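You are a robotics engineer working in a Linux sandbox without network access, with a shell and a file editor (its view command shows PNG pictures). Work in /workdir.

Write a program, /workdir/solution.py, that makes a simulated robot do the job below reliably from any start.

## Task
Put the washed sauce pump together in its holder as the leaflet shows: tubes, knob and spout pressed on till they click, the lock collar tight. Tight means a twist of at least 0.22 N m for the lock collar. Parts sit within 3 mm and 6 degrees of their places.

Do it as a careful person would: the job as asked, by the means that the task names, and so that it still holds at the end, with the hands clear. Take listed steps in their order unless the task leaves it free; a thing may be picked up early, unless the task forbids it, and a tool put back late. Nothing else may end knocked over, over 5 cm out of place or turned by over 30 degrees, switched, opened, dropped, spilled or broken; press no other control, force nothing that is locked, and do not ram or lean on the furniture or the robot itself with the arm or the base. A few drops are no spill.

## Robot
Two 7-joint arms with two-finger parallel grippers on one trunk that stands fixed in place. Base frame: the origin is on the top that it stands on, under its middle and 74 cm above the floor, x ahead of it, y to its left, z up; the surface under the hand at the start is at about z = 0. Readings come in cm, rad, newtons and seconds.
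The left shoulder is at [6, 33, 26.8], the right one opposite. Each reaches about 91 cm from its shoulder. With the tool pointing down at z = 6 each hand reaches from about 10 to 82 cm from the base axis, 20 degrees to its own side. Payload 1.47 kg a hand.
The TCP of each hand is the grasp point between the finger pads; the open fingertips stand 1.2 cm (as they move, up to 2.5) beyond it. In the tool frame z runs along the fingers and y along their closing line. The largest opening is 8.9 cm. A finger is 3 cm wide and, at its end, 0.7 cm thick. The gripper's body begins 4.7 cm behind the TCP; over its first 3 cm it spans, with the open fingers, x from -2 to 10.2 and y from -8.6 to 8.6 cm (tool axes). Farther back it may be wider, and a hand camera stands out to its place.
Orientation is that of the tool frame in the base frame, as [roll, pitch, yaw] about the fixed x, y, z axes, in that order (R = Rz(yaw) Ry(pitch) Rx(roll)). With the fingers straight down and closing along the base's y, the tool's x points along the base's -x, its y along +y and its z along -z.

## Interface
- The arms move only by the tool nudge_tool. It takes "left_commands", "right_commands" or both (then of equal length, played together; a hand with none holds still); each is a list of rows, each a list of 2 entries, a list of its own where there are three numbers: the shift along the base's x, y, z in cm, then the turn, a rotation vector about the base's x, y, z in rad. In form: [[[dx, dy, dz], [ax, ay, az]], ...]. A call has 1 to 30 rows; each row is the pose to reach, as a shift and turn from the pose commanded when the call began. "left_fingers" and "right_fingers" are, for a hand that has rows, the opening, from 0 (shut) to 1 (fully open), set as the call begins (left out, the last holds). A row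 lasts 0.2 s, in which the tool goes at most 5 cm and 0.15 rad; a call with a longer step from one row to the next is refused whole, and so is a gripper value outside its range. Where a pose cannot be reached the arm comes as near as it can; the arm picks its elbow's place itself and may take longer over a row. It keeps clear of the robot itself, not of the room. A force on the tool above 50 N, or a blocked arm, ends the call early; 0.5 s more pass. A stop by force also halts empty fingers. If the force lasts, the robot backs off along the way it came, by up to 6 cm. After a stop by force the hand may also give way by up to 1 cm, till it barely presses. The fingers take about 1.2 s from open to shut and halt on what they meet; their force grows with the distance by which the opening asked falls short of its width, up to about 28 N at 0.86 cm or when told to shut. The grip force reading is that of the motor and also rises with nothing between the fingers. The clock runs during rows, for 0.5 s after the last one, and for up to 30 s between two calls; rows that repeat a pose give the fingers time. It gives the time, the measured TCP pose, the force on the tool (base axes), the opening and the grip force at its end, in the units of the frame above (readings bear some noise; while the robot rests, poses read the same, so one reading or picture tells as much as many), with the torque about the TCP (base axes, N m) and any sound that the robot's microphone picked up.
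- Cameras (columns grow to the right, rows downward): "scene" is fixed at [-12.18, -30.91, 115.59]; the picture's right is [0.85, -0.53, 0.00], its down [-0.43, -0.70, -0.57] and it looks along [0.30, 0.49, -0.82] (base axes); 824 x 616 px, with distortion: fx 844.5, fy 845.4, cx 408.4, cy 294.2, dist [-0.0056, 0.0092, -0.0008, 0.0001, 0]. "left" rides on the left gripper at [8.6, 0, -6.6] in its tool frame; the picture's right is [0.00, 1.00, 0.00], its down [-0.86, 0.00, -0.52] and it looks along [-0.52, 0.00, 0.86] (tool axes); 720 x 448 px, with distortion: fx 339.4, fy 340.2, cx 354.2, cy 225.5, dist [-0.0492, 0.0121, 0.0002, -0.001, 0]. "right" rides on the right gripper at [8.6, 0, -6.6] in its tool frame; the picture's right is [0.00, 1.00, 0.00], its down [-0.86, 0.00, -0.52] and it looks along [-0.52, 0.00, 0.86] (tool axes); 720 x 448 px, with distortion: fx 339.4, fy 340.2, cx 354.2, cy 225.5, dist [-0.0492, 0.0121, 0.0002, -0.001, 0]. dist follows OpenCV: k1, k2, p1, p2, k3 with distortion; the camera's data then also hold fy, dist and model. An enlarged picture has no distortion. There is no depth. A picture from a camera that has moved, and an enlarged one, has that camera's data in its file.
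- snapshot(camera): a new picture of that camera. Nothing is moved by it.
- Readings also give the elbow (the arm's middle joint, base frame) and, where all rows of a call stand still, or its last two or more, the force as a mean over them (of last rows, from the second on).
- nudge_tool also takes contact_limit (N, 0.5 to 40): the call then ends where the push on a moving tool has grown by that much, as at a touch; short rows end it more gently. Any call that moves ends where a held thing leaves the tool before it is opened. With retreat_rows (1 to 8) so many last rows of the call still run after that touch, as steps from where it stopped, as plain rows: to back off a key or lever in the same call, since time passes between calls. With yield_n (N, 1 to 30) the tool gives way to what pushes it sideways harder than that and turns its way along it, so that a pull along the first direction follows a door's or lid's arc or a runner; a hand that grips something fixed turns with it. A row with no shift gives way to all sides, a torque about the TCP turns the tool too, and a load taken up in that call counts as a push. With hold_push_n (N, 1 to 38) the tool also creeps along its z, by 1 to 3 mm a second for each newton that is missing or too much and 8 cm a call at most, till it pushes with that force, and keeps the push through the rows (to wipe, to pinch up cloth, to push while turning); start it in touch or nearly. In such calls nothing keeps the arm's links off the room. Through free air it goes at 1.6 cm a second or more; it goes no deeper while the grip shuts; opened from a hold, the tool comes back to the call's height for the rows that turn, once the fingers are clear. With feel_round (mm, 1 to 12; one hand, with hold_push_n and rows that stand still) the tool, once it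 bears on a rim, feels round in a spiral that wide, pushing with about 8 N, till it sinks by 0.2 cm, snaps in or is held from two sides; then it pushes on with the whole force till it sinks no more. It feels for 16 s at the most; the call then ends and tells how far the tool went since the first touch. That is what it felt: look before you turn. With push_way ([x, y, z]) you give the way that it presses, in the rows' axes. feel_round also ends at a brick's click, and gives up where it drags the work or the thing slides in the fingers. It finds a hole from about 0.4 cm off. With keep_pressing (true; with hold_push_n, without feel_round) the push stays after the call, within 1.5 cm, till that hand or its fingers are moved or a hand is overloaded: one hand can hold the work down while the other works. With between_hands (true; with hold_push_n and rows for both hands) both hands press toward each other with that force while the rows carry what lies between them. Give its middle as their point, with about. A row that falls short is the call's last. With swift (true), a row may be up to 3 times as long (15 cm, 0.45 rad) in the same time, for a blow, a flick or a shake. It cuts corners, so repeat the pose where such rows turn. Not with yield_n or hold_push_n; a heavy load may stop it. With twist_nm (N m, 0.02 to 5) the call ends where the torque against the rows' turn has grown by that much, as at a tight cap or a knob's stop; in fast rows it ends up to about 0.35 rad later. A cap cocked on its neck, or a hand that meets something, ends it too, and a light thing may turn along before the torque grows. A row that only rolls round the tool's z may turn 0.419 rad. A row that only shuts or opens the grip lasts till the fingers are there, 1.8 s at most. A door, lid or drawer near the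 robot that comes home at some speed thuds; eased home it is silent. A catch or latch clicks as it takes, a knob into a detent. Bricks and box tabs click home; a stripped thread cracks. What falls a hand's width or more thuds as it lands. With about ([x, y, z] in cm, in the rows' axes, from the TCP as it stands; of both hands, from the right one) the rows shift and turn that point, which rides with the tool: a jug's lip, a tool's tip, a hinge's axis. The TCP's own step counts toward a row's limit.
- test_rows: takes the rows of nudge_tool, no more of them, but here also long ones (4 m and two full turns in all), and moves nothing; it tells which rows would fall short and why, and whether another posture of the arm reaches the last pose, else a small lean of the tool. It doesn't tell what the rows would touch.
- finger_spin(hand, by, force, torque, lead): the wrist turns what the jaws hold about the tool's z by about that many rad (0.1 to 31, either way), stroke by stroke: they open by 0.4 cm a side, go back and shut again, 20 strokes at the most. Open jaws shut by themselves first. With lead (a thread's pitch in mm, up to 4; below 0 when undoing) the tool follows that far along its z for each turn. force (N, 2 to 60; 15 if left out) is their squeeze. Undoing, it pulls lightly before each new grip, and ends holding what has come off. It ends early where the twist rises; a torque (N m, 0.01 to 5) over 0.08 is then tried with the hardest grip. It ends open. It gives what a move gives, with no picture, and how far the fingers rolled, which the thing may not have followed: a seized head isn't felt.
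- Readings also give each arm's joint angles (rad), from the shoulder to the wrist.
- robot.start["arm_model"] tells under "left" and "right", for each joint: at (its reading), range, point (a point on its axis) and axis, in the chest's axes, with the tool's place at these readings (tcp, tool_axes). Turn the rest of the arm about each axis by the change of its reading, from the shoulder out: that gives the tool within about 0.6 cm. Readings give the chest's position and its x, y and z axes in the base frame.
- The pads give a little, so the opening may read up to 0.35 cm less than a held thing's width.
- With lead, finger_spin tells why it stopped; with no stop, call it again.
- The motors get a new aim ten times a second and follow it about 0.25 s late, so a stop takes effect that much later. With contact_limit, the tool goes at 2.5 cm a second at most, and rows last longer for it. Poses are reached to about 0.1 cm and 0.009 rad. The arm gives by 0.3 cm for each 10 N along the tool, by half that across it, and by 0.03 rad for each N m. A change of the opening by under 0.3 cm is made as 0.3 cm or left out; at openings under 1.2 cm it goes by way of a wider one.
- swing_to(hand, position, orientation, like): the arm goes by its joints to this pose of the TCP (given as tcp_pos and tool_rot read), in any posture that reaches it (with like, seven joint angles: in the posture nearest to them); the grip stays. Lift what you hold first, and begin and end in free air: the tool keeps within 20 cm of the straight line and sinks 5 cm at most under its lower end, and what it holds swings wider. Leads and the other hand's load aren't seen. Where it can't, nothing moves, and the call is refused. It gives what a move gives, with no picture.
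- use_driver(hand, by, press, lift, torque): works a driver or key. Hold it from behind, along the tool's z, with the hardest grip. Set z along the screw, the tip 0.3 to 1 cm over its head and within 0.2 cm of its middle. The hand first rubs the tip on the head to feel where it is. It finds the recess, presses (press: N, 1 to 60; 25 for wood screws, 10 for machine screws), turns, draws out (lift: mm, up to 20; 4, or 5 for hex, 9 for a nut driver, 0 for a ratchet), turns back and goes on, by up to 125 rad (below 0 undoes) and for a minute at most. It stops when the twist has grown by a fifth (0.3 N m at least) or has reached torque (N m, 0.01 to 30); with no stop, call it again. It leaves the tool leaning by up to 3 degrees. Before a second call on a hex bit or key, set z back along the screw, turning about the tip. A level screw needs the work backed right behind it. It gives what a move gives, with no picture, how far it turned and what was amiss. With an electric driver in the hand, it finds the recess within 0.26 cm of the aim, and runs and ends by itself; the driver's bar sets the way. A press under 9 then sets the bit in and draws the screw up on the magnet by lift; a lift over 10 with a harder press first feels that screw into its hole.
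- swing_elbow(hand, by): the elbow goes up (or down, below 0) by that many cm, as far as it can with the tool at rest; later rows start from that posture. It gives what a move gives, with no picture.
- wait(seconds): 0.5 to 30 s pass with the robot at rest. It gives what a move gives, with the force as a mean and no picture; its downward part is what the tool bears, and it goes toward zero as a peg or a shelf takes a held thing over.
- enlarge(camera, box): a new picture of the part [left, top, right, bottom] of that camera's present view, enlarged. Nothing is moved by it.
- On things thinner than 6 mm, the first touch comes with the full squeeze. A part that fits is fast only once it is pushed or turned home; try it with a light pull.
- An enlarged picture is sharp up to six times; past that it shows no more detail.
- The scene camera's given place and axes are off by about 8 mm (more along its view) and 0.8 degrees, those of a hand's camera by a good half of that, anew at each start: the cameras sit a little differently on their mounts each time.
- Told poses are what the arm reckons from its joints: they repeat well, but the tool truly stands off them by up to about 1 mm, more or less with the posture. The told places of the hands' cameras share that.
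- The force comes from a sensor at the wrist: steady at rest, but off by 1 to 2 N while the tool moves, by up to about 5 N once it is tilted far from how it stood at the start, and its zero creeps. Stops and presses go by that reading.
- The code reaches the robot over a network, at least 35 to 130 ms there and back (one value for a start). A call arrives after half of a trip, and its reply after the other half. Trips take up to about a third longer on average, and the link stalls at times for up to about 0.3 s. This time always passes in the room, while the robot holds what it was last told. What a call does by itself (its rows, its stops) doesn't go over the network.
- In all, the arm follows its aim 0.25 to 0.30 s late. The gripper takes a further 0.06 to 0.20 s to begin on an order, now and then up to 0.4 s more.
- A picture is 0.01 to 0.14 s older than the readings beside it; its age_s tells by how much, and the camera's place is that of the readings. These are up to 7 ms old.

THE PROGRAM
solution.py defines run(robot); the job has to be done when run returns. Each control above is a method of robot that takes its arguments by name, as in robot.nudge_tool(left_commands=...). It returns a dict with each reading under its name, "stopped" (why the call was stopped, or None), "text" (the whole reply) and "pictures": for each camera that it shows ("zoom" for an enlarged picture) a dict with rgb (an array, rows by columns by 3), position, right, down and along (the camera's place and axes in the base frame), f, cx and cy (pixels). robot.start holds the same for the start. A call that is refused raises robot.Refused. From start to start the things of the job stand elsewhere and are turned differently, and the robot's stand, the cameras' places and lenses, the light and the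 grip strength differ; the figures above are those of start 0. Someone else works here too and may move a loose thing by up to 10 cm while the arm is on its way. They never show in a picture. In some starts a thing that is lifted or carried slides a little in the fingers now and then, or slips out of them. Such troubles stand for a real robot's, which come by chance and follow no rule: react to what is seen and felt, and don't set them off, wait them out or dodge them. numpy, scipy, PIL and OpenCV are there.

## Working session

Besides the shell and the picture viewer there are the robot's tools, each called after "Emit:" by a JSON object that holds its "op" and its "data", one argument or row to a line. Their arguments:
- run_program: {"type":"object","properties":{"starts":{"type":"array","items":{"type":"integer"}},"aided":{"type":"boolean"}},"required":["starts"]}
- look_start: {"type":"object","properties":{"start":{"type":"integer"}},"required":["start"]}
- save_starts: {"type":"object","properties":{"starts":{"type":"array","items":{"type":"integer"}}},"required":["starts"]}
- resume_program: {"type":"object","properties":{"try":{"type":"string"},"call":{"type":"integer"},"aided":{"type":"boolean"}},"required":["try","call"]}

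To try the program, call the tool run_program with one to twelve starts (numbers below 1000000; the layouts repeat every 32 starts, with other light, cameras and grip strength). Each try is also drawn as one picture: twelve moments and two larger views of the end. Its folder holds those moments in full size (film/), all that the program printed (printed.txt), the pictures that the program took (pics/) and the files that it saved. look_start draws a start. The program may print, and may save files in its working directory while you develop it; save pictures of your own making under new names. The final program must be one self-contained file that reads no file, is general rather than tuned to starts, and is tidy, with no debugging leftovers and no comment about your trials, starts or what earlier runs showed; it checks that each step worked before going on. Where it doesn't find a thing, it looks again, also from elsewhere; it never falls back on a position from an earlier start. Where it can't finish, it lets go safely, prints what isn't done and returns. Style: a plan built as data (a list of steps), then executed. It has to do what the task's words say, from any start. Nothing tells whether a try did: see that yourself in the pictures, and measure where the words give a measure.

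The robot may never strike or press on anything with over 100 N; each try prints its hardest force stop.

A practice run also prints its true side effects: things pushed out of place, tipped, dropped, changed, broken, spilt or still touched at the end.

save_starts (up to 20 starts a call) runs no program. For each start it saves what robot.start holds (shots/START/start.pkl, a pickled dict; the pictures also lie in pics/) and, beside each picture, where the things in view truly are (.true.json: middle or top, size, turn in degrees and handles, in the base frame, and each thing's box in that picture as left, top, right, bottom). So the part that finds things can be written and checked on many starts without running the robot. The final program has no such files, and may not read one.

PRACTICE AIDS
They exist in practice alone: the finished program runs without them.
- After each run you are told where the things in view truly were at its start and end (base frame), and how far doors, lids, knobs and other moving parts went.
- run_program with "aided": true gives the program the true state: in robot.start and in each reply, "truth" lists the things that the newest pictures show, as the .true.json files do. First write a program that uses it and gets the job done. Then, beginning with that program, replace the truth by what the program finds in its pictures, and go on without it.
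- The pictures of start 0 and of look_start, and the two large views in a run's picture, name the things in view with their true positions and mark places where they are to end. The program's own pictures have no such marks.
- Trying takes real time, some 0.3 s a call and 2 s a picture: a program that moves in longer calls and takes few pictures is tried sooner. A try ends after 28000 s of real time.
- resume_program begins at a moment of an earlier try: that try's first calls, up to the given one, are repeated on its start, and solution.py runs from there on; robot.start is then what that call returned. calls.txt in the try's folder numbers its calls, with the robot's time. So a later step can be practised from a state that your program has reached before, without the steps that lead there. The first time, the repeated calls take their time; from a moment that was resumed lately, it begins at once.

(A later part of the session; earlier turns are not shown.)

```bash
cd /workdir; cat src/f_handling.py
```

```text
# ---------------------------------------------------------------- taking and setting down

@dataclass
class Grasp:
    """A way to take a part: the tool's pose in the part's frame, the width held and the opening to come with."""
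    T: np.ndarray
    width: float
    opening: float


# How each part is held when it is built in: its width there, and the point (x, z) between the fingertips.
FITTING = {"ball": (1.3, 0, 0.25), "barrel": (3.6, 0, 8.0), "tube": (1.6, 0, 8.0), "spring": (2.5, 0, 3.2),
           "plunger": (1.0, 0, 7.2), "cover": (5.6, 2, 0.2), "collar": (4.7, 0, 0.5), "ring": (2.6, 0, 0.25),
           "knob": (3.8, 0, 1.1), "spout": (2.8, 0, 0.9)}
# Where a part can be held to be moved, the best place first: its width, and a point (x, z) between the pads.
HOLDS = {
    "ball": ((1.3, 0, 0.65),),
    "barrel": tuple((3.6, 0, z) for z in (9.2, 5.0, 4.0, 2.4, 0.9)),
    "tube": (*((1.6, 0, z) for z in (9.8, 5.0, 11.3, 3.5)), (2.8, 0, 1.0)),
    "spring": ((2.5, 0, 3.3), (2.5, 0, 2.25)),
    "plunger": (*((1.0, 0, z) for z in (7.5, 5.5, 4.0, 9.2, 2.5)), (2.9, 0, 0.7)),
    "cover": tuple((5.6, x, 0.6) for x in (0, 2, -2, 4, -4)),
    "collar": ((4.7, 0, 1.1), (4.7, 0, 0.5)),
    "ring": ((2.6, 0, 0.8),),
    "knob": ((3.8, 0, 2.0), (2.2, 0, 0.7)),
    "spout": ((2.8, 0, 2.0), (2.8, 0, 0.9)),
}
KEYED = ("cover", "spout")          # the parts that are not round
TWO_ENDED = ("spring", "ring")      # the parts that have no top and bottom
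SQUAT = ("ring", "collar", "knob", "spout")     # the parts that may be let go a little over the table
# The cover can also be pinched lengthwise, with a finger's corner in its big hole: middle (x) and width.
PINCHES = ((-4.87, 2.26), (2.87, 6.26))
# Where on the pad an anchor may lie (across, back from the tip), and what that costs.
PAD_SPOTS = ((0, 1.2, 0), (0, 0.7, 0.2), (0, 0.4, 0.4), (0.7, 0.7, 0.6), (-0.7, 0.7, 0.6), (0.8, 0.4, 1.0),
             (-0.8, 0.4, 1.0), (1.2, 0.3, 2.0), (-1.2, 0.3, 2.0))
# How far each finger opens, the margin round the gripper, and what that costs.
CLEARANCES = ((1.0, 1.2, 0), (0.9, 0.6, 0.4), (0.6, 0.4, 1.0), (0.35, 0.2, 2.5))
FREE_RANGE = ((-17, -34, 0), (17, 35, 2 * np.pi))       # where parts may be set down: x, y, yaw in the station's frame
CUP_OPENINGS = (2.1, 1.75, 1.4)       # the fingers shut in these stages as their corners sink into the rack's cup
STEEPEST = np.radians(64)
EASY = 2.6          # a grasp that costs less has room to spare
SQUEEZE = 1.0       # so far under a part's width the fingers are told to shut
SHOVE = 6.0         # so far a part is pushed where no grasp fits
BY_A_BASE = 11.0    # a part that lies nearer to an arm's axis leaves the hand little room
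EMPTY_FLOOR = 12.0  # the empty hand crosses the table no lower than this


def end_for_end(kind):
    return turned(pose(), [0, np.pi, 0], SHAPES[kind].middle)


def pinches(middle, width):
    """Tool poses in the cover's frame that put the fingers' corners into its thickness, on its centre line."""
    pitches = np.radians([22, 30, 40, 50, -22, -30, -40, -50])
    axes = downward(np.array([-np.pi / 2, np.pi / 2]))[:, None] @ rotation(np.outer(pitches, [0, 1, 0]))
    corners = np.c_[-1.6 * np.sign(pitches), 0 * pitches, 0 * pitches + tip(width)]
    aside = (0.6 / np.tan(2 * pitches) * [[1], [-1]])[..., None] * [0, 1, 0]
    return pose((middle, 0, 0.17) + aside - (axes @ corners[..., None])[..., 0], axes).reshape(-1, 4, 4)


def cup_pinches(rim):
    """Tool poses that hold the fingers' corners just over a cup's rim, where they can sink deepest into it."""
    pitches = np.array([0.7, 0.55, -0.55])
    corners = np.c_[-1.5 * np.sign(pitches), 0 * pitches, 0 * pitches + tip(CUP_OPENINGS[0])]
    aside = np.c_[-0.8 * np.sign(pitches) * np.cos(2 * pitches), 0 * pitches, 0 * pitches - 0.6]
    tools = pose(aside, rotation(np.outer(pitches, [0, 1, 0]))) @ pose(-corners)
    return (pose(rim, downward(ROUND))[:, None] @ tools).reshape(-1, 4, 4)


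def fouls(shape, grasps, width):
    """For grasps, whether the fingers would shut on or beside an edge that stands out beyond the width."""
    x, y, z = np.abs(apply(inverse(grasps), shape.creases[:, 0]) - (tip(width) - 3) * UP).T
    return ((x < 1.75) & (y > width / 2 + 0.1) & (y < width / 2 + 1.7) & (z < 3.3)).any(0)


@functools.cache
def grasp_tables(kind, fitting):
    """The ways to hold a part: for each, the width held, tool poses in the part's frame and their costs."""
    if fitting and kind != "ball":
        (width, x, z), yaws = FITTING[kind], ROUND[:1] if kind in KEYED else ROUND
        return [(width, pose((x, 0, z + tip(width)), downward(yaws)), 0 * yaws)]
    yaws = ROUND[::12] if kind == "cover" else ROUND
    axes = (downward(yaws)[:, None] @ rotation(np.outer(ROUND, [0, 1, 0]))).reshape(-1, 3, 3)
    tables = {}
    for (rank, (width, x, z)), (across, back, cost) in itertools.product(enumerate(HOLDS[kind]), PAD_SPOTS):
        grasps = pose((x, 0, z) - axes @ (across, 0, tip(width) - back), axes)
        grasps = grasps[~fouls(SHAPES[kind], grasps, width) & (back < 0.5 or kind != "ball")]
        grasps = np.r_[grasps, end_for_end(kind) @ grasps] if kind in TWO_ENDED else grasps
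        tables.setdefault(width, []).append((grasps, np.full(len(grasps), 0.1 * rank + cost)))
    return ([(width, *map(np.concatenate, zip(*found))) for width, found in tables.items()]
            + [(width, pinches(middle, width), 1.0) for middle, width in PINCHES if kind == "cover"])


def levelled(part):
    """The pose of a round part spun about its own axis so that its y axis is level."""
    if part.kind == "ball":
        return pose(part.middle - part.shape.middle)
    if part.kind in KEYED:
        return part.T
    T = part.T @ end_for_end(part.kind) if part.kind in TWO_ENDED and lean(part.T) > 2 else part.T
    axis = T[:3, 2]
    return pose(T[:3, 3], rotation(tipping(UP, axis)) @ spin(azimuth(axis) if 0.4 < lean(T) < 2.7 else 0.0))


def is_upright(part):
    return lean(levelled(part)) < 0.06


def lift_needed(tools, hand):
    """For tool poses, how much higher the gripper has to be to stay over the table; endless if it leans too far."""
    fingers, body = ((tools[..., 2, :3] @ corners_of(points).T).min(-1) + tools[..., 2, 3]
                     for points in (hand.fingers, hand.body))
    steep = (np.pi - lean(tools) < STEEPEST) & (np.abs(tools[..., 2, 1]) < 0.55)
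    return np.where(steep, np.maximum(0.14 - fingers, 0.8 - body).clip(0), np.inf)


def landings(kind, grasps, width):
    """For grasps, the best way to set the part down, upright if that can be: its cost, its pose at
    the origin, and how far over the table it has to be let go."""
    ways = rests(kind)
    costs = np.where(lean(ways) < 0.1, 0, 3 + 4 * lean(ways))
    if kind in TWO_ENDED:
        ways, costs = np.r_[ways, ways @ end_for_end(kind)], np.r_[costs, costs]
    spins = np.pi / 2 - azimuth(grasps[:, :3, 1]) + [[0], [np.pi]]
    ways = (ways[:, None, None] @ pose(axes=spin(spins * (kind not in KEYED)))).reshape(2 * len(ways), -1, 4, 4)
    tools = ways @ grasps
    lifts = lift_needed(tools, Hand(width))
    costs = (np.repeat(costs, 2)[:, None] + 1.5 * (np.pi - lean(tools)) + 3 * np.abs(tools[..., 2, 1])
             + 1.2 * lifts + (lifts > 0))
    costs[lifts > (1.7 if kind in SQUAT else 0)] = np.inf
    best = costs.argmin(0), np.arange(len(grasps))
    return costs[best], ways[best], lifts[best]


def alike(tools, tool):
    return np.linalg.norm((tools - tool) * [2, 2, 2, 1], axis=(-2, -1)) < 1.5


def clear_grasps(part, fitting, obstacles, failed):
    """The grasps that the gripper has room for, each after its cost; tool poses like the failed ones cost more."""
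    own, others, found = Relief([part]), Relief(obstacles), []
    for width, grasps, costs in grasp_tables(part.kind, fitting):
        tools, shut = part.T @ grasps, Hand(width)
        costs = costs + 1.5 * (np.pi - lean(tools)) + 6 * np.abs(tools[:, 2, 1])
        costs += sum(3 * alike(tools, tool) for tool in failed)
        keep = np.flatnonzero(lift_needed(tools, shut) == 0)
        keep = keep[shut.clears(others, tools[keep], 0.1)]
        keep = keep[part.shape.depth(apply(grasps[keep], shut.fingers)).max(1, initial=0) < 0.07]
        if len(keep) and not fitting:
            costs[keep] += landings(part.kind, grasps[keep], width)[0]
            keep = keep[costs[keep] < np.inf]
        for gap, margin, cost in CLEARANCES:
            hand = Hand(width + 2 * gap)
            fits = hand.clears(others, tools[keep], margin)
            fits[fits] = hand.clears(own, tools[keep[fits]], 0.2)
            found += [(costs[k] + cost, Grasp(grasps[k], width, width + 2 * gap)) for k in keep[fits]]
            keep = keep[~fits]
    return found


def clear_shoves(part, obstacles, count=8000):
    """Ways to push a part toward open ground with the shut fingers: cost, and the first and last tool pose."""
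    others, hand, points, ways = Relief(obstacles), Hand(0.0), part.points(0.3), spin(ROUND)[:, :, 0]
    lanes = points + steps(0, SHOVE, 0.5)[:, None, None] * ways[:, None, None]
    free = np.flatnonzero(others.gap(lanes, 0.1).min(1) > min(0, others.gap(points, 0.1)) - 0.15)
    if not len(free):
        return []
    chosen, aims = RANDOM.choice(free, count), RANDOM.choice(points, count) - 0.5 * UP
    room, rear, ways = others.distance(lanes[:, -1]).min(1)[chosen], (points @ ways.T).min(0)[chosen], ways[chosen]
    tilts = rotation(RANDOM.normal(0, 0.45, (count, 3)) * [1, 1, 0])
    tools = pose(axes=tilts @ downward(RANDOM.uniform(0, 2 * np.pi, count)))
    corners = apply(tools, corners_of(hand.fingers))
    behind = np.sum(aims * ways, 1) - rear + RANDOM.uniform(0.8, 3, count)
    tools = shifted(tools, aims - behind[:, None] * ways - corners[np.arange(count), corners[..., 2].argmin(1)])
    costs = (0.5 * (5 - room).clip(0) + 1.5 * (np.pi - lean(tools)) + aims[:, 2] - points[:, 2].min()
             + 2 * np.abs(np.cross(aims - part.middle, ways)[:, 2]) / part.shape.reach)
    keep = np.flatnonzero(lift_needed(shifted(tools, -0.1 * UP), hand) == 0)
    for along in steps(0, SHOVE + 1.5, 0.6):
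        keep = keep[hand.clears(others, shifted(tools[keep], along * ways[keep]), 0.3)]
    keep = keep[hand.clears(Relief([part]), tools[keep], 0.3)]
    return [(costs[k], (tools[k], shifted(tools[k], (SHOVE + 1.5) * ways[k]))) for k in keep]


class Handler:
    """Takes parts up and sets them down."""

    def __init__(self, scene):
        self.scene, self.rig = scene, scene.rig
        self.holding = None         # the name of the part in the hand
        self.failed = []            # the tool poses of grasps that have not worked

    @property
    def arm(self):
        return self.rig.working

    # -- planning

    def reachable(self, options, tool_of, relief):
        """Those of the options (cost, choice) whose tool pose the arm reaches, the cheapest first."""
        options = sorted(options, key=lambda option: option[0])
        for first in range(0, len(options), 120):
            tools = np.array([tool_of(choice) for _, choice in options[first:first + 120]])
            costs = self.arm.approaches(tools, relief)[0]
            yield from sorted(((cost + 0.5 * effort, choice) for (cost, choice), effort in zip(options[first:], costs)
                               if effort < np.inf), key=lambda option: option[0])

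    def remoteness(self, spots):
        """How awkward it is for the working hand and for the left one, which builds, to be at these spots."""
        strains = [0.3 * (np.abs(arm.distance(spots) - 41) - 13).clip(0) for arm in {self.arm, self.rig.left}]
        return sum(strains) + 0.2 * (24 - self.rig.right.distance(spots)).clip(0)

    def suits_right_arm(self, part):
        """Whether a part lies too near the left arm's base or too far from it, where the right arm may get at it."""
        left, right = (arm.distance(part.middle) for arm in self.rig.arms)
        return self.arm is self.rig.left and not REACH[0] < left < REACH[1] and REACH[0] < right < REACH[1] + 10

    def grasps(self, part, fitting, obstacles):
        part.T = levelled(part)
        found = clear_grasps(part, fitting, obstacles, self.failed)
        if found and any(arm.distance(part.middle) < BY_A_BASE for arm in self.rig.arms):
            found = self.straddling(part, found, Relief(obstacles + self.scene.bases()))
        return self.reachable(found, lambda grasp: part.T @ grasp.T, Relief(obstacles + [part]))

    def straddling(self, part, found, relief):
        """Grasps beside an arm's base, where those are best for which wide open fingers come down clear of it."""
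        tools = np.array([part.T @ grasp.T for _, grasp in found])
        fits = Hand(WIDEST).clears(Relief(self.scene.bases("berth")), tools, 0.2)
        for opening in steps(2.0, WIDEST, 1.2):
            fits[fits] = Hand(opening).clears(relief, tools[fits], 0.2)
        return [(cost, Grasp(grasp.T, grasp.width, WIDEST)) if clear else (cost + 5, grasp)
                for (cost, grasp), clear in zip(found, fits)]

    def cheapest(self, part, fitting, obstacles):
        return next(self.grasps(part, fitting, obstacles), (np.inf,))[0]

    def shoves(self, part):
        others = self.scene.things(without=part) + self.scene.bases("berth")
        shoves = [(cost + self.remoteness(ends[1][:3, 3]), ends) for cost, ends in clear_shoves(part, others)]
        return self.reachable(shoves, lambda ends: ends[0], Relief(others))

    def free_places(self, part, grasp):
        """Poses for a part at free spots of the table where the arm can set it down with this grasp."""
        scene = self.scene
        things = scene.things(without=part) + scene.pump() + scene.bases()
        relief, (_, (resting,), (lift,)) = Relief(things), landings(part.kind, grasp.T[None], grasp.width)
        resting = shifted(resting, -Thing(part.kind, resting).middle * [1, 1, 0])
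        marks = RANDOM.uniform(*FREE_RANGE, (4000, 3))
        places = scene.station.T @ pose(marks * [1, 1, 0], spin(marks[:, 2])) @ resting
        outlines, spots = apply(places, scatter(part.shape.skin(0.3), 24)), places[:, :3, 3]
        room = relief.distance(outlines).min(1)
        costs = (0.5 * (6 - room).clip(0) + self.remoteness(spots) + RANDOM.uniform(0, 0.7, len(room))
                 + 0.15 * (17 - np.linalg.norm(marks[:, :2], axis=1)).clip(0)
                 + 0.12 * (np.abs(marks[:, 1]) - 24).clip(0) + 0.015 * np.linalg.norm(spots - part.middle, axis=1))
        fits = (room > 1.8) & (largest(np.abs(local(scene.station.T, outlines)) - (*WORK_ROOM, 99)).min(1) > 0.5)
        fits[fits] = Hand(grasp.width + 1.6).clears(relief, shifted(places[fits] @ grasp.T, (lift + 0.3) * UP), 0.8)
        return (place for _, place in self.reachable(zip(costs[fits], places[fits]),
                                                     lambda place: shifted(place @ grasp.T, lift * UP), relief))

    def good_places(self, part, grasp):
        """The free places, first those from which the part is easy to take for building in or for standing up."""
        obstacles, poor = self.scene.things(without=part) + self.scene.pump(), []
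        for place in itertools.islice(self.free_places(part, grasp), 30):
            moved = Thing(part.kind, place)
            cost = self.cheapest(moved, is_upright(moved), obstacles) - EASY * (not is_upright(moved))
            if cost < EASY:
                yield place
            else:
                poor.append((cost, place))
        yield from (place for _, place in sorted(poor, key=lambda option: option[0]))

    def lookout(self, tool, opening, relief):
        """A pose drawn back from a grasp, from which the hand's camera sees the part."""
        hand, above = Hand(opening), shifted(tool, 2.5 * UP)
        for rise in (0, 2, 4, 6):
            lookout = shifted(above, rise * UP - 4 * tool[:3, 2])
            way = pose(np.linspace(above[:3, 3], lookout[:3, 3], 8)[1:], tool[:3, :3])
            if hand.clears(relief, way, 0.2).all():
                return lookout
        return shifted(tool, 6.5 * UP)

    def is_handy(self, name):
        """Whether a part stands upright and can be taken as it is built in, beside the pump as it will then be."""
        scene, part = self.scene, self.scene.parts[name]
        if not is_upright(part) or scene.lying_on(part) or scene.crowds_the_foot(part):
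            return False
        others = scene.things(without=part)
        cost = self.cheapest(part, True, others + scene.pump(before=name))
        return cost < EASY or cost < self.cheapest(part, False, others) + 0.5

    def neighbours(self, part, waiting):
        """The names of the loose parts near this one, the nearest first."""
        apart = {name: np.linalg.norm(self.scene.parts[name].middle - part.middle) - self.scene.parts[name].shape.reach
                 for name in self.scene.loose() if name not in waiting}
        return sorted((name for name in apart if apart[name] < part.shape.reach + 8), key=apart.get)

    def in_the_way(self, part, waiting):
        """The names of the loose parts that keep the gripper from this one."""
        near = {name: self.scene.parts[name] for name in self.neighbours(part, waiting)}
        fixed = [thing for thing in self.scene.things(without=part) if thing not in near.values()]
        for _, grasp in self.grasps(part, False, fixed):
            hand, tools = Hand(grasp.opening), (part.T @ grasp.T)[None]
            return [name for name in near if not hand.clears(Relief([near[name]]), tools, 0.6)[0]]
        return []

    # -- moves

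    def approach(self, part, fitting):
        """Goes to the lookout of the best grasp that works, and gives that grasp or None."""
        relief, tried = Relief(self.scene.things()), []
        for _, grasp in itertools.islice(self.grasps(part, fitting, self.scene.things(without=part)), 400):
            tool = part.T @ grasp.T
            if len(tried) < 15 and not any(alike(tool, other) for other in tried):
                tried.append(tool)
                if ((fitting or next(self.free_places(part, grasp), None) is not None)
                        and self.arm.go(self.lookout(tool, grasp.opening, relief), relief,
                                        [shifted(tool, 2.5 * UP), tool], EMPTY_FLOOR, grasp.opening)):
                    return grasp
        return None

    def take(self, name, fitting):
        """Takes a part up, as it is built in or to move it; False if there is no grasp for it."""
        arm, scene, part = self.arm, self.scene, self.scene.parts[name]
        grasp = self.approach(part, fitting)
        if not grasp:
            return False
        self.failed.append(part.T @ grasp.T)
        scene.look_closely(name)
        tool = part.T @ grasp.T
        if not arm.move(shifted(tool, 2.5 * UP), contact_limit=4):
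            arm.settle(shifted(tool, 2.5 * UP))
            arm.sink(tool, 0.4, 4)
        reached = np.linalg.norm(arm.tool[:3, 3] - tool[:3, 3]) < 0.3
        if reached:
            arm.fingers(grasp.width - SQUEEZE)
        if not reached or abs(arm.width - grasp.width) > 0.3:
            arm.fingers(grasp.opening)
            arm.rise(3)
            scene.lose(name)
            raise Trouble(f"the fingers did not {'shut on' if reached else 'reach'} the {part.kind}")
        self.failed.pop()
        self.note_held(name, grasp.T)
        if fitting:
            scene.measure_load(scene.picture(arm.held.points(1.0)), [0.3, 0.12, 0.02, 0.005, 0.01, 0.05])
        arm.rise(2.5)
        return True

    def note_held(self, name, grasp):
        """Notes a part as being in the hand, squared up between the fingers as in the grasp (a pose in its frame)."""
        arm, part = self.arm, self.scene.parts.pop(name)
        held = inverse(arm.tool) @ part.T
        held[:3, :3] = rotation([1, 0, 1] * turn_between(held, inverse(grasp))) @ held[:3, :3]
        held[1, 3] = inverse(grasp)[1, 3]
        if part.kind == "ball":
            held = pose(Thing("ball", held).middle * [1, 0, 1], downward(0.0)) @ pose(-part.shape.middle)
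        arm.load, arm.load_width, self.holding = Thing(part.kind, held), arm.width, name
        del self.scene.unfound[name]

    def go_over_cup(self, ball):
        """Takes the fingers' corners over the cup, with the ball between them; False if that cannot be done."""
        arm, scene, relief = self.arm, self.scene, Relief(self.scene.things())
        rim = apply(scene.station.T, CUP)[0]
        tools = cup_pinches(rim)
        tools = tools[Hand(CUP_OPENINGS[0]).clears(relief, tools, 0.4)]
        costs = 10 * np.abs(np.cross(tools[:, :3, 1], ball.middle - rim)[:, 2]).clip(0.15) - 5 * tools[:, 2, 0]
        options = self.reachable(zip(costs, tools), lambda tool: shifted(tool, -1.5 * UP), relief)
        for _, tool in itertools.islice(options, 10):
            if arm.go(shifted(tool, 4 * UP), relief, [shifted(tool, -1.5 * UP)], 0.0, 4.0):
                view, station = scene.picture(rim + 2 * circle(2, 1)), Thing("station", scene.station.T)
                fit(station, [view], [0.2, 0.2, 0, 0, 0, 0], 0.3, scene.parts.values(), pivot=rim)
                fit(ball, [view], [0.5, 0.5, 0, 0, 0, 0], 0.5, [station])
                over = shifted(tool, (station.T - scene.station.T)[:3, 3])
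                arm.fingers(CUP_OPENINGS[0])
                arm.move(over)
                arm.settle(over)
                return True
        return False

    def fish_out(self, name):
        """Takes a ball up from the rack's cup, which is too narrow for more than the fingers' corners.

        Each time that the fingers shut over the ball they roll it toward the cup's middle, where they can take it."""
        arm, ball = self.arm, self.scene.parts[name]
        ball.T = pose((*ball.middle[:2], RACK))
        arm.rise(EMPTY_FLOOR - arm.aim[2, 3])
        for _ in range(8):
            if not self.go_over_cup(ball):
                return False
            arm.tare()
            arm.sink(shifted(arm.aim, -1.6 * UP), 0.15, 2)
            for opening in (*CUP_OPENINGS[1:], 0.2):
                arm.push(3.5, 0.8, 0.1)
                arm.fingers(opening)
            arm.sink(shifted(arm.aim, 2.5 * UP), 0.25, 20)
            if arm.width > 0.9:
                ball.T = pose((*apply(self.scene.station.T, CUP)[0, :2], RACK + 2.5))
                self.note_held(name, inverse(ball.T) @ arm.tool)
                return True
        self.scene.lose(name)
        raise Trouble("the fingers did not get the ball out of the cup")

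    def let_go(self, gap):
        """Opens the fingers by so much a side."""
        arm = self.arm
        self.scene.parts[self.holding] = arm.held
        arm.load = self.holding = None
        arm.fingers(arm.load_width + 2 * gap)

    def set_down(self):
        """Sets the part in the hand down on a free spot."""
        arm, scene, name = self.arm, self.scene, self.holding
        grasp, relief = Grasp(inverse(arm.load.T), arm.width, arm.width), Relief(scene.things())
        lift = landings(arm.load.kind, grasp.T[None], grasp.width)[2][0]
        for place in itertools.islice(self.good_places(arm.held, grasp), 8):
            tool = shifted(place @ grasp.T, lift * UP)
            if arm.go(shifted(tool, 1.5 * UP), relief, [tool]):
                break
        else:
            raise Trouble(f"no free place was found for the {arm.load.kind}")
        scene.measure_load(scene.picture(arm.held.points(1.0)), [0.15, 0.05, 0.3, 0.01, 0.08, 0.02])
        tool = shifted(place @ inverse(arm.load.T), lift * UP)
        arm.move(shifted(tool, 1.2 * UP))
        arm.sink(shifted(tool, -0.8 * UP), 0.2, 2.5)
        self.let_go(0.8)
        scene.parts[name].T = place
        lookout = self.lookout(arm.aim, arm.width, Relief(scene.things()))
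        arm.travel(arm.line(arm.aim, shifted(arm.aim, 2.5 * UP), lookout))
        scene.look_closely(name)

    def shove(self, name):
        """Pushes a part along the table with the shut fingers; False if there is no room for that."""
        arm, scene = self.arm, self.scene
        for _, (start, end) in itertools.islice(self.shoves(scene.parts[name]), 12):
            if arm.go(shifted(start, 4 * UP), Relief(scene.things()), [start, end], EMPTY_FLOOR, 0.0):
                if not arm.sink(start, 0.4, 4):
                    arm.sink(end, 0.3, 7)
                    arm.move(shifted(arm.aim, 0.5 * unit((start - end)[:3, 3])))
                arm.rise(4)
                scene.lose(name)
                return True
        return False

    def work_with(self, arm):
        """Parks the other arm and brings this one out, with its camera fitted."""
        scene = self.scene
        if not self.rig.other(arm).park():
            raise Trouble(f"the {self.rig.other(arm).side} arm could not be parked")
        self.rig.working = arm
        if arm.parked:
            arm.parked = False
            arm.swing(arm.present_polar(), Relief(scene.things()))
            if not arm.calibrated and (views := scene.tour(SURVEY)):
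                scene.fit_mount(views)

    def move_aside(self, name, waiting=()):
        """Moves a part to a free spot and stands it up there.

        Where no grasp fits, it makes room, has the right arm do it, or pushes the part."""
        scene, part = self.scene, self.scene.parts[name]
        blockers = [other for other in scene.lying_on(part) if other not in waiting]
        if not blockers and (self.fish_out(name) if scene.lies_in_cup(part) else self.take(name, False)):
            return self.set_down()
        blockers = blockers or self.in_the_way(part, (name, *waiting))
        if not blockers and self.suits_right_arm(part):
            self.work_with(self.rig.right)
            self.move_aside(name, waiting)
            return self.work_with(self.rig.left)
        if not blockers and not self.shove(name):
            blockers = self.neighbours(part, (name, *waiting))
            if not blockers:
                raise Trouble(f"no grasp was found for the {part.kind}")
        return self.move_aside(blockers[0], (*waiting, name)) if blockers else None

    def locate(self, name):
        """Makes sure that the table is known and this part is found on it."""
        scene = self.scene
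        if scene.stale:
            scene.take_stock(scene.tour(SURVEY))
        if name not in scene.parts and "cover" in scene.loose() and scene.parts["cover"].middle[2] > 0.6:
            self.move_aside("cover")
            scene.take_stock(scene.tour(SURVEY))
        if name not in scene.parts:
            scene.take_stock(scene.tour(SECOND_SURVEY))
        if name not in scene.parts:
            scene.stale = True
            raise Trouble(f"the {kind_of(name)} was not found")

    def make_handy(self, name):
        for _ in range(6):
            self.locate(name)
            if self.is_handy(name):
                return
            self.move_aside(name)
        raise Trouble(f"the {kind_of(name)} could not be laid ready")

    def empty_hand(self):
        """After a trouble: notes a part that has left the fingers, or sets down one that is still in them."""
        arm = self.arm
        if arm.load_gone:
            self.scene.lose(self.holding)
            arm.load = self.holding = None
            arm.rise(3)
        elif arm.load:
            self.set_down()
```

```bash
cd /workdir; cat src/g_building.py src/h_plan.py
```

```text
# ---------------------------------------------------------------- building

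WORK_YAW = -np.pi / 2       # parts are built in with the hand's camera on this side of the station
TRIES = 8
# What is added to the aim (x, y in the station's frame) at each try to set a part on.
NUDGES = ((0, 0), (0, 0), (0, 0.15), (0, 0), (0, -0.15), (0.15, 0), (0, 0), (-0.15, 0))
# How far each guide may stand aside at its lower end, and how far it may lean.
PLAY = {"foot": (0.2, 0.004), "barrel": (0.15, 0.02), "tube": (0.15, 0.02), "plunger": (0.15, 0.04)}
HARDEST = 47.0              # N: the hardest press
FLANGED = ("barrel", "tube")        # the parts that the fingertips press by a flange
INNER = ("ball", "spring", "plunger")       # the parts that go into their guide, not over it
OFF_DISTANCE = 0.14         # so far the barrel's top may be off its distance from the tube for the cover to go on
ASKEW = (0.055, 0.085)      # so far the spout may point aside: as it is put on, and after it has been turned
STROKE = 0.9                # the hand turns the collar from so far on one side of WORK_YAW to the other
LAST_STROKE = 0.3           # the same for the strokes that tighten it
# N m: the twist at which the collar begins to seat, the least that is accepted, and the one aimed at.
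SNUG, ENOUGH, TIGHT = 0.11, 0.27, 0.33


@dataclass(frozen=True)
class Step:
    """A step of the job.  Heights are those of the part over its seat."""
    part: str
    action: str             # the method of Builder that does it
    onto: tuple = ()        # what guides the part on its way down, each with the height at which they meet
    home: float = 0.0       # below this height it is on, and may be let go or pressed or screwed home
    peek: tuple = (0, 0, 0)     # how far aside (in tool axes) it is held while its place is looked at
    firm: float = 9.0       # N: so hard it may be pushed on a rim to slide in
    rests_on: str = ""      # a hidden part that it must be felt to come down on

    def __str__(self):
        return f"{self.action.replace('_', ' ')} ({self.part})"

    @property
    def clear(self):
        """The height from which the part is lowered."""
        return self.onto[0][1] + 3


class Builder:
    """Carries out the steps of the plan."""

    def __init__(self, robot):
        self.rig = Rig(robot)
        self.scene = Scene(self.rig)
        self.handler = Handler(self.scene)
        self.done, self.misses = set(), Counter()
        self.trim = np.zeros(3)     # what is added to the aim while a part is lowered

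    @property
    def arm(self):
        return self.rig.working

    def has_done(self, step):
        return step in self.done and (step.part in self.scene.built or not step.onto)

    def carry_out(self, step):
        """Tries a step; False if it has not worked."""
        self.done.discard(step)
        try:
            self.handler.empty_hand()
            if self.arm is self.rig.right:
                self.handler.work_with(self.rig.left)
            getattr(self, step.action)(step)
            self.done.add(step)
        except Trouble as trouble:
            print(f"{step}: {trouble}")
        return step in self.done

    def withdraw(self):
        """Lets go of anything that is still held, and lifts the hand clear."""
        arm = self.arm
        for action in (self.handler.empty_hand, self.put_down_here, lambda: arm.fingers(arm.width + 0.8),
                       lambda: arm.rise(GATE - arm.tool[2, 3])):
            try:
                action()
            except Trouble as trouble:
                print(f"withdraw: {trouble}")

    def put_down_here(self):
        if self.arm.load and not self.arm.load_gone:
            self.arm.sink(shifted(self.arm.aim, -(self.arm.held.points(0.5)[:, 2].min() + 0.5) * UP), 0.3, 3)
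            self.handler.let_go(0.8)
        self.arm.load = None

    # -- getting ready

    def survey(self, _):
        """Parks the right hand, and finds the holder, the rack, the leaflet and the parts."""
        scene = self.scene
        found = scene.find_station()
        self.rig.right.park()
        if not found:
            self.arm.go(turned(shifted(self.arm.aim, 2 * UP), 0.5 * UP, self.arm.aim[:3, 3]), Relief([]), floor=GATE)
            raise Trouble("the holder was not seen")
        views = scene.tour(SURVEY)
        if len(views) < 4 or not scene.calibrate(views):
            raise Trouble("the holder does not fit the pictures")
        scene.take_stock(views)

    def clear_foot(self, _):
        """Moves away what lies on the foot or stands too near it."""
        scene = self.scene
        for name in WANTED:
            for _ in range(TRIES):
                self.handler.locate(name)
                if not scene.crowds_the_foot(scene.parts[name]):
                    break
                self.handler.move_aside(name)
            else:
                raise Trouble(f"the {kind_of(name)} could not be moved away")

    def lay_ready(self, step):
        self.handler.make_handy(step.part)

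    # -- bringing a part to its place

    def height(self, step):
        return self.arm.held.T[2, 3] - self.scene.seat(step.part)[2, 3]

    def tool_for(self, step, height):
        """The tool pose at which the part in the hand stands upright so far over its seat."""
        seat, load = shifted(self.scene.seat(step.part), height * UP), self.arm.load
        if load.kind not in KEYED:
            seat[:3, :3] = self.scene.foot.T[:3, :3] @ spin(azimuth(downward(WORK_YAW) @ load.T[:3, 0]))
        return seat @ inverse(load.T)

    def aside(self, name, z):
        """How far from its place a guide stands at a height over the table."""
        if name == "foot":
            return np.zeros(3)
        part = self.scene.parts[name]
        along = min(z - part.T[2, 3], part.shape.solids[-1].high[2])
        return (part.T[:3, 3] + along * part.T[:3, 2] - self.scene.seat(name)[:3, 3]) * [1, 1, 0]

    def way(self, step, height):
        """The tool pose at which the part in the hand is in line with its guides, so far over its seat."""
        scene, tool = self.scene, self.tool_for(step, height)
        (first, _), (last, mouth) = step.onto[0], step.onto[-1]
        a, b = (self.aside(name, scene.seat(step.part)[2, 3] + height) for name in (first, last))
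        share = ramp(height - mouth, 0.3, 1.5)
        if first != last:
            p, q = (scene.seat(name)[:3, 3] * [1, 1, 0] for name in (first, last))
            tool = turned(tool, np.cross(q - p, b - a) / ((q - p) @ (q - p) + 0.01), share * p + (1 - share) * q)
        return shifted(tool, share * a + (1 - share) * b + self.trim)

    def measure_guide(self, name, view, leans=(0.0,)):
        """Fits the foot or a part that is built in to a picture, from these leans along the foot."""
        scene, (shift, tilt) = self.scene, PLAY[name]
        thing = scene.foot if name == "foot" else scene.parts[name]
        seen, others = Thing(thing.kind, thing.T), scene.things(without=thing)
        others += [self.arm.held] if self.arm.load else []
        starts = turned(thing.T, np.outer(leans, scene.foot.T[:3, 0]), thing.T[:3, 3])
        slack = [shift, shift, 0.01, tilt, tilt, 0.01]
        if fit_from(starts, seen, [view], slack, shift + 8 * tilt, others, pivot=thing.T[:3, 3]) > 0.3:
            thing.T = pose(seen.T[:3, 3] * [1, 1, 0], spin(azimuth(seen.T[:3, 0]))) if name == "foot" else seen.T

    def line_up(self, step):
        """Brings the part over its place by a picture of both."""
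        arm, scene = self.arm, self.scene
        over = self.tool_for(step, step.clear)
        peek = over @ pose(step.peek)
        if np.linalg.norm((arm.aim - over)[:2, 3]) < 1 and np.linalg.norm(turn_between(arm.aim, over)) < 0.2:
            arm.travel(arm.line(arm.aim, shifted(arm.aim, (peek - arm.aim)[2, 3] * UP), peek))
        elif not arm.go(peek, Relief(scene.things()), [over, self.tool_for(step, 0)]):
            raise Trouble("the arm found no way to the pump")
        rims = [scene.seat(step.part if name == "foot" else name)[:3, 3] * [1, 1, 0] + 2 * circle(2, 1)
                + (scene.seat(step.part)[2, 3] + mouth - 1.5) * UP for name, mouth in step.onto]
        view = scene.picture(arm.held.points(1.0), *rims)
        if not (scene.measure_load(view, [0.05, 0.03, 0.4, 0.005, 0.02, 0.02])
                or scene.measure_load(view, [0.5, 0.05, 0.8, 0.01, 0.15, 0.1])):
            raise Trouble(f"the {arm.load.kind} does not sit in the fingers as it should")
        for name, _ in step.onto:
            self.measure_guide(name, view)
        start = self.way(step, step.clear - 0.2)
        arm.travel(arm.line(arm.aim, shifted(start, (arm.aim - start)[2, 3] * UP), start))
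        arm.tare()

    def clicked(self):
        """Whether a snap was heard since the part was taken."""
        return any("snap" in sound for sound in self.rig.heard)

    def off_the_rim(self, step):
        """The way that leads a part off the rim on which it stands, as the torque tells where the two touch."""
        arm, scene = self.arm, self.scene
        guide, _ = min(step.onto, key=lambda met: abs(met[1] - self.height(step)))
        axis, z = scene.seat(step.part if guide == "foot" else guide)[:3, 3], arm.held.T[2, 3]
        lever = ((z - arm.tool[2, 3]) * arm.force + 100 * np.cross(UP, arm.torque)) / max(arm.force[2], 1)
        way = unit((arm.tool[:3, 3] + lever - axis - self.aside(guide, z)) * [1, 1, 0])
        return -way if arm.load.kind in INNER else way

    def lower(self, step, end):
        """Lowers the part along its way to the height end or to where it rests; False if it stays on a rim."""
        arm, rims = self.arm, 0
        nudge, stops = self.trim.copy(), [mouth + over for _, mouth in step.onto for over in (1.9, 1.1, 0.45)] + [end]
        for _ in range(len(stops) + 14):
            stop = next((stop for stop in stops if stop < self.height(step) - 0.25), end)
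            path = [self.way(step, height) for height in steps(self.height(step), stop, 0.25)[1:]]
            if not arm.run(path, contact_limit=3):
                if stop == end:
                    return True
                self.trim += ((arm.aim @ arm.load.T - arm.held.T)[:3, 3] + nudge - self.trim) * [0.6, 0.6, 0]
                continue
            touch = arm.tool[:3, 3]
            if self.height(step) > step.home:
                arm.push(step.firm, 0.25, 0.12)
            if self.height(step) <= step.home:
                return True
            stuck = arm.tool[2, 3] > touch[2] - 0.15
            given = 0.12 * self.off_the_rim(step) if stuck else (arm.tool[:3, 3] - touch) * [1, 1, 0]
            nudge, self.trim, rims = nudge + given, self.trim + given, rims + stuck
            if rims > 3 or np.linalg.norm(nudge) > 0.45:
                break
            if stuck:
                arm.move(self.way(step, self.height(step) + 0.9))
        return False

    def set_on(self, step, end=-0.8):
        """Takes the part and brings it down onto its place, unless it is there already."""
        arm, scene = self.arm, self.scene
        if step.part in scene.built:
            return None
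        self.handler.make_handy(step.part)
        if not self.handler.take(step.part, True):
            self.handler.move_aside(step.part)
            raise Trouble("the arm found no way to the part")
        self.rig.heard.clear()
        try:
            for _ in range(3):
                self.trim = scene.foot.T[:3, :2] @ NUDGES[self.misses[step] % len(NUDGES)]
                self.line_up(step)
                if self.lower(step, end):
                    return None
                self.misses[step] += 1
            raise Trouble("it would not go on")
        except Trouble:
            if np.linalg.norm((arm.held.T - scene.seat(step.part))[:2, 3]) > 1:
                raise
            if not arm.load_gone:
                self.lift_off(step)
                raise
        self.leave(step)
        return self.check(step, step.home)

    def lift_off(self, step):
        self.arm.rise(step.clear - step.peek[2] - self.height(step))

    def let_go(self, step, gap):
        """Opens the fingers, and notes the part as standing on its place."""
        if self.arm.load:
            place, seat = self.arm.held.T[:2, 3], self.scene.seat(step.part)
            if step.action != "drop_in":
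                seat[:2, 3] = place
            self.handler.let_go(gap)
            self.scene.parts[step.part].T = seat
            self.scene.built.add(step.part)

    def leave(self, step):
        """Lets go of the part on its place, and lifts the hand over the pump."""
        self.let_go(step, 0.6)
        top = max(self.scene.parts[name].points(0.5)[:, 2].max() for name in self.scene.built)
        self.arm.rise(max(top, 6) + 4 - self.arm.aim[2, 3])

    def seen(self, step, high=0.0):
        """Whether pictures show a part on its place, or no more than `high` over it; notes how it sits."""
        arm, scene, part = self.arm, self.scene, self.scene.parts[step.part]
        place = part.T
        for turn, slack in ((STROKE, 0.15), (-2 * STROKE, 0.3), (0, 0.5)):
            view = scene.picture(part.points(1.0))
            for height in np.arange(0, high + 0.1, 0.4):
                part.T = shifted(place, height * UP)
                fit_swivelled(part, [view], slack * np.array([1, 1, 0.13, 0.07, 0.07, 0.2]), slack + 0.05,
                              scene.things(without=part))
                score, sight = scene.shown(part, [view])
                part.T = shifted(part.T, -height * UP) if score > 0.4 else place
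                if score > 0.4 or sight < 0.18:
                    return True
            arm.travel(arm.line(arm.aim, turned(shifted(arm.aim, 1.5 * UP), turn * UP, arm.aim[:3, 3])))
        return False

    def check(self, step, high=0.0):
        if not self.seen(step, high):
            self.scene.lose(step.part)
            raise Trouble("it is not seen on its place")

    # -- the ways to build a part in

    def drop_in(self, step):
        """Holds the part into its place as far as the fingers allow, and lets it go."""
        self.set_on(step, end=step.home - 0.1)
        self.leave(step)
        self.check(step)

    def slide_on(self, step):
        """Slides the part down its guides till it rests."""
        self.set_on(step)
        if self.arm.load and self.height(step) < -0.55 and step.rests_on:
            self.lift_off(step)
            self.scene.lose(step.rests_on)
            raise Trouble(f"the {step.rests_on} was not felt under it")
        if self.arm.load and self.height(step) > 0.15:
            self.arm.push(8, self.height(step), 0.15)
            self.arm.relax()
        if self.arm.load and self.height(step) > 0.45:
            self.lift_off(step)
            self.misses[step] += 1
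            raise Trouble("it did not go all the way down")
        self.leave(step)
        self.check(step)

    def bridge(self, step):
        """Slides on a part that joins the barrel to the tube."""
        if step.part not in self.scene.built:
            self.true_up()
        self.slide_on(step)

    def true_up(self):
        """Stands the barrel, which can lean a little on its snap, so that its top is at its distance from the tube."""
        arm, scene, width = self.arm, self.scene, FITTING["barrel"][0]
        barrel, foot, (across, along, _) = scene.parts["barrel"], scene.seat("barrel")[:3, 3], scene.foot.T[:3, :3].T
        top = foot + barrel.shape.solids[0].high[2] * UP
        grip = pose(top + (tip(width) - 0.8) * UP, scene.foot.T[:3, :3] @ downward(WORK_YAW))
        for _ in range(4):
            if not arm.go(shifted(grip, 4.5 * UP), Relief(scene.things()), [grip], EMPTY_FLOOR, width + 1.6):
                raise Trouble("the arm found no way to the pump")
            view = scene.picture(barrel.points(1.0), scene.parts["tube"].points(1.0))
            self.measure_guide("tube", view)
            self.measure_guide("barrel", view, steps(-0.06, 0.06, 0.03))
            error = (self.aside("barrel", top[2]) - self.aside("tube", top[2])) @ along
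            if abs(error) < OFF_DISTANCE:
                return
            if not arm.sink(shifted(grip, self.aside("barrel", top[2])), 0.4, 4):
                arm.fingers(width - SQUEEZE)
                leans = steps(0, error / (top - foot)[2], 0.006)[1:]
                arm.run([turned(arm.aim, part * across, foot) for part in leans], contact_limit=6)
                arm.fingers(width + 1.6)
            arm.rise(4.5)

    def press_on(self, step):
        """Presses a part home till it clicks: in the grip as hard as that holds, and else from on top."""
        self.set_on(step)
        if self.arm.load and not self.clicked():
            self.arm.push(HARDEST if step.part in FLANGED else 12, 2.0, 0.2)
            self.arm.relax()
        self.leave(step)
        if not self.clicked():
            self.press_from_above(step)
        if not self.clicked():
            self.check(step, step.home)
            raise Trouble("it did not click")
        self.seen(step)

    def press_from_above(self, step):
        """Presses on a part's top with the fingertips."""
        arm, part, opening = self.arm, self.scene.parts[step.part], 2.6 * (step.part == "barrel")
        top = pose(apply(part.T, part.shape.solids[0].high[2] * UP[None])[0] + tip(opening) * UP,
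                   self.scene.foot.T[:3, :3] @ downward(WORK_YAW))
        over = shifted(top, (step.home + 0.6) * UP)
        arm.fingers(opening)
        arm.travel(arm.line(arm.aim, shifted(top, (arm.aim - top)[2, 3] * UP), over))
        arm.settle(over)
        arm.tare()
        arm.sink(shifted(arm.aim, -(step.home + 1.1) * UP), 0.2, 3)
        arm.push(HARDEST, 2.0, 0.2)
        arm.relax()
        self.leave(step)
        arm.fingers(5)

    def askew(self, step):
        """By how much a part that is built in is seen to be turned from how the leaflet shows it."""
        if not self.seen(step):
            raise Trouble("it is not seen on its place")
        return wrap(azimuth(self.scene.parts[step.part].T[:3, 0]) - azimuth(self.scene.seat(step.part)[:3, 0]))

    def swivel(self, step):
        """Turns a part that is built in about its own axis, until it points the right way."""
        arm, seat = self.arm, self.scene.seat(step.part)
        (width, (grasp,), _), = grasp_tables(step.part, True)
        for allowed in np.linspace(*ASKEW, 6):
            askew = self.askew(step)
            if abs(askew) < allowed:
                return
            grip = turned(seat @ grasp, askew * UP, seat[:3, 3])
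            arm.fingers(width + 1.2)
            arm.travel(arm.line(arm.aim, shifted(grip, (arm.aim - grip)[2, 3] * UP)))
            if not arm.sink(grip, 0.4, 4):
                arm.fingers(width - SQUEEZE)
                arm.run([turned(grip, turn * UP, seat[:3, 3]) for turn in steps(0, -askew, 0.015)[1:]], twist_nm=0.2)
                arm.fingers(width + 1.2)
            self.leave(step)
        raise Trouble("it does not point the right way")

    def screw_on(self, step):
        """Sets the collar on the thread and turns it, stroke by stroke, until it is tight."""
        arm = self.arm
        self.set_on(step)
        if arm.load:
            arm.push(2.0, 0.3, 0.1)
            self.turn(apply(arm.tool, arm.load.T[None, :3, 3] * [1, 0, 1])[0], STROKE, 0.05)
            self.let_go(step, 0.4)
        else:
            arm.fingers(FITTING["collar"][0] + 1.6)
        tight = self.wind(step)
        self.leave(step)
        if not tight:
            self.check(step, step.home)
            raise Trouble("it did not get tight")

    def wind(self, step):
        """Turns the collar in long strokes while it runs freely, then in short ones; whether it has got tight."""
        arm, width, seat = self.arm, FITTING["collar"][0], self.scene.seat(step.part)[:3, 3]
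        snug, twists = False, []
        for _ in range(28):
            yaw = WORK_YAW + (LAST_STROKE if snug else STROKE)
            grip = pose(seat + 2.9 * UP, self.scene.foot.T[:3, :3] @ downward(yaw))
            arm.travel(arm.line(arm.aim, shifted(grip, (arm.aim - grip)[2, 3] * UP), grip))
            arm.tare()
            arm.fingers(width - SQUEEZE)
            if abs(arm.width - width) > 0.4:
                arm.fingers(width + 0.8)
                return False
            if snug:
                twists.append(self.tighten(seat))
                snug = twists[-1] > SNUG + 0.03
            else:
                snug = self.turn(seat, 2 * STROKE, 0.12) or arm.torque[2] > SNUG
            arm.fingers(width + 0.8)
            if max(twists, default=0) > TIGHT or sum(twist > ENOUGH for twist in twists) > 1:
                return True
        return False

    def turn(self, axis, angle, drop):
        """Turns the hand clockwise about the upright through a point; gives the reason if it was stopped."""
        arm = self.arm
        return arm.run([shifted(turned(arm.aim, -part * angle * UP, axis), -part * drop * UP)
                        for part in steps(0, 1, 0.061 / angle)[1:]], twist_nm=SNUG + 0.02)

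    def tighten(self, axis):
        """Turns the hand on in small steps until the collar is tight; gives the greatest twist."""
        arm, greatest = self.arm, 0.0
        for _ in range(round(2 * LAST_STROKE / 0.025)):
            stopped = arm.run([turned(arm.aim, -part * 0.025 * UP, axis) for part in (0.5, 1)])
            greatest = max(greatest, arm.torque[2])
            if stopped or greatest > TIGHT:
                break
        return greatest


# ---------------------------------------------------------------- the job

PLAN = [
    Step("the table", "survey"),
    Step("the foot", "clear_foot"),
    Step("ball 1", "drop_in", onto=(("foot", 1.45),), home=1.5),
    Step("ball 2", "drop_in", onto=(("foot", 1.45),), home=1.5),
    *(Step(name, "lay_ready") for name in ("cover", "barrel", "plunger", "spring", "tube", "collar", "ring 1", "ring 2",
                                           "knob", "spout")),
    Step("barrel", "press_on", onto=(("foot", 1.5),), home=1.2, peek=(-1.5, 0, 0)),
    Step("tube", "press_on", onto=(("foot", 1.5),), home=1.2, peek=(0, 3, 0)),
    Step("spring", "drop_in", onto=(("barrel", 8.4),), home=5.5, firm=2.0),
    Step("plunger", "slide_on", onto=(("barrel", 3.9),), home=2.0, firm=5.0, rests_on="spring"),
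    Step("cover", "bridge", onto=(("tube", 4.1), ("barrel", 2.0)), home=1.0, peek=(-5, 0, -3)),
    Step("collar", "screw_on", onto=(("plunger", 5.9), ("barrel", 1.1)), home=0.95, peek=(-1, 0, -1)),
    Step("ring 1", "slide_on", onto=(("plunger", 5.6),), home=2.0),
    Step("ring 2", "slide_on", onto=(("plunger", 4.4),), home=2.0),
    Step("knob", "press_on", onto=(("plunger", 1.15),), home=0.7),
    Step("spout", "press_on", onto=(("tube", 1.35),), home=0.8, peek=(0, 3.5, 0)),
    Step("spout", "swivel"),
]


def run(robot):
    builder, troubles = Builder(robot), Counter()
    while (left := [step for step in PLAN if not builder.has_done(step)]) and troubles[left[0]] < TRIES:
        troubles[left[0]] += not builder.carry_out(left[0])
    builder.withdraw()
    print("not done: " + ", ".join(map(str, left)) if left else "the pump is put together")
```

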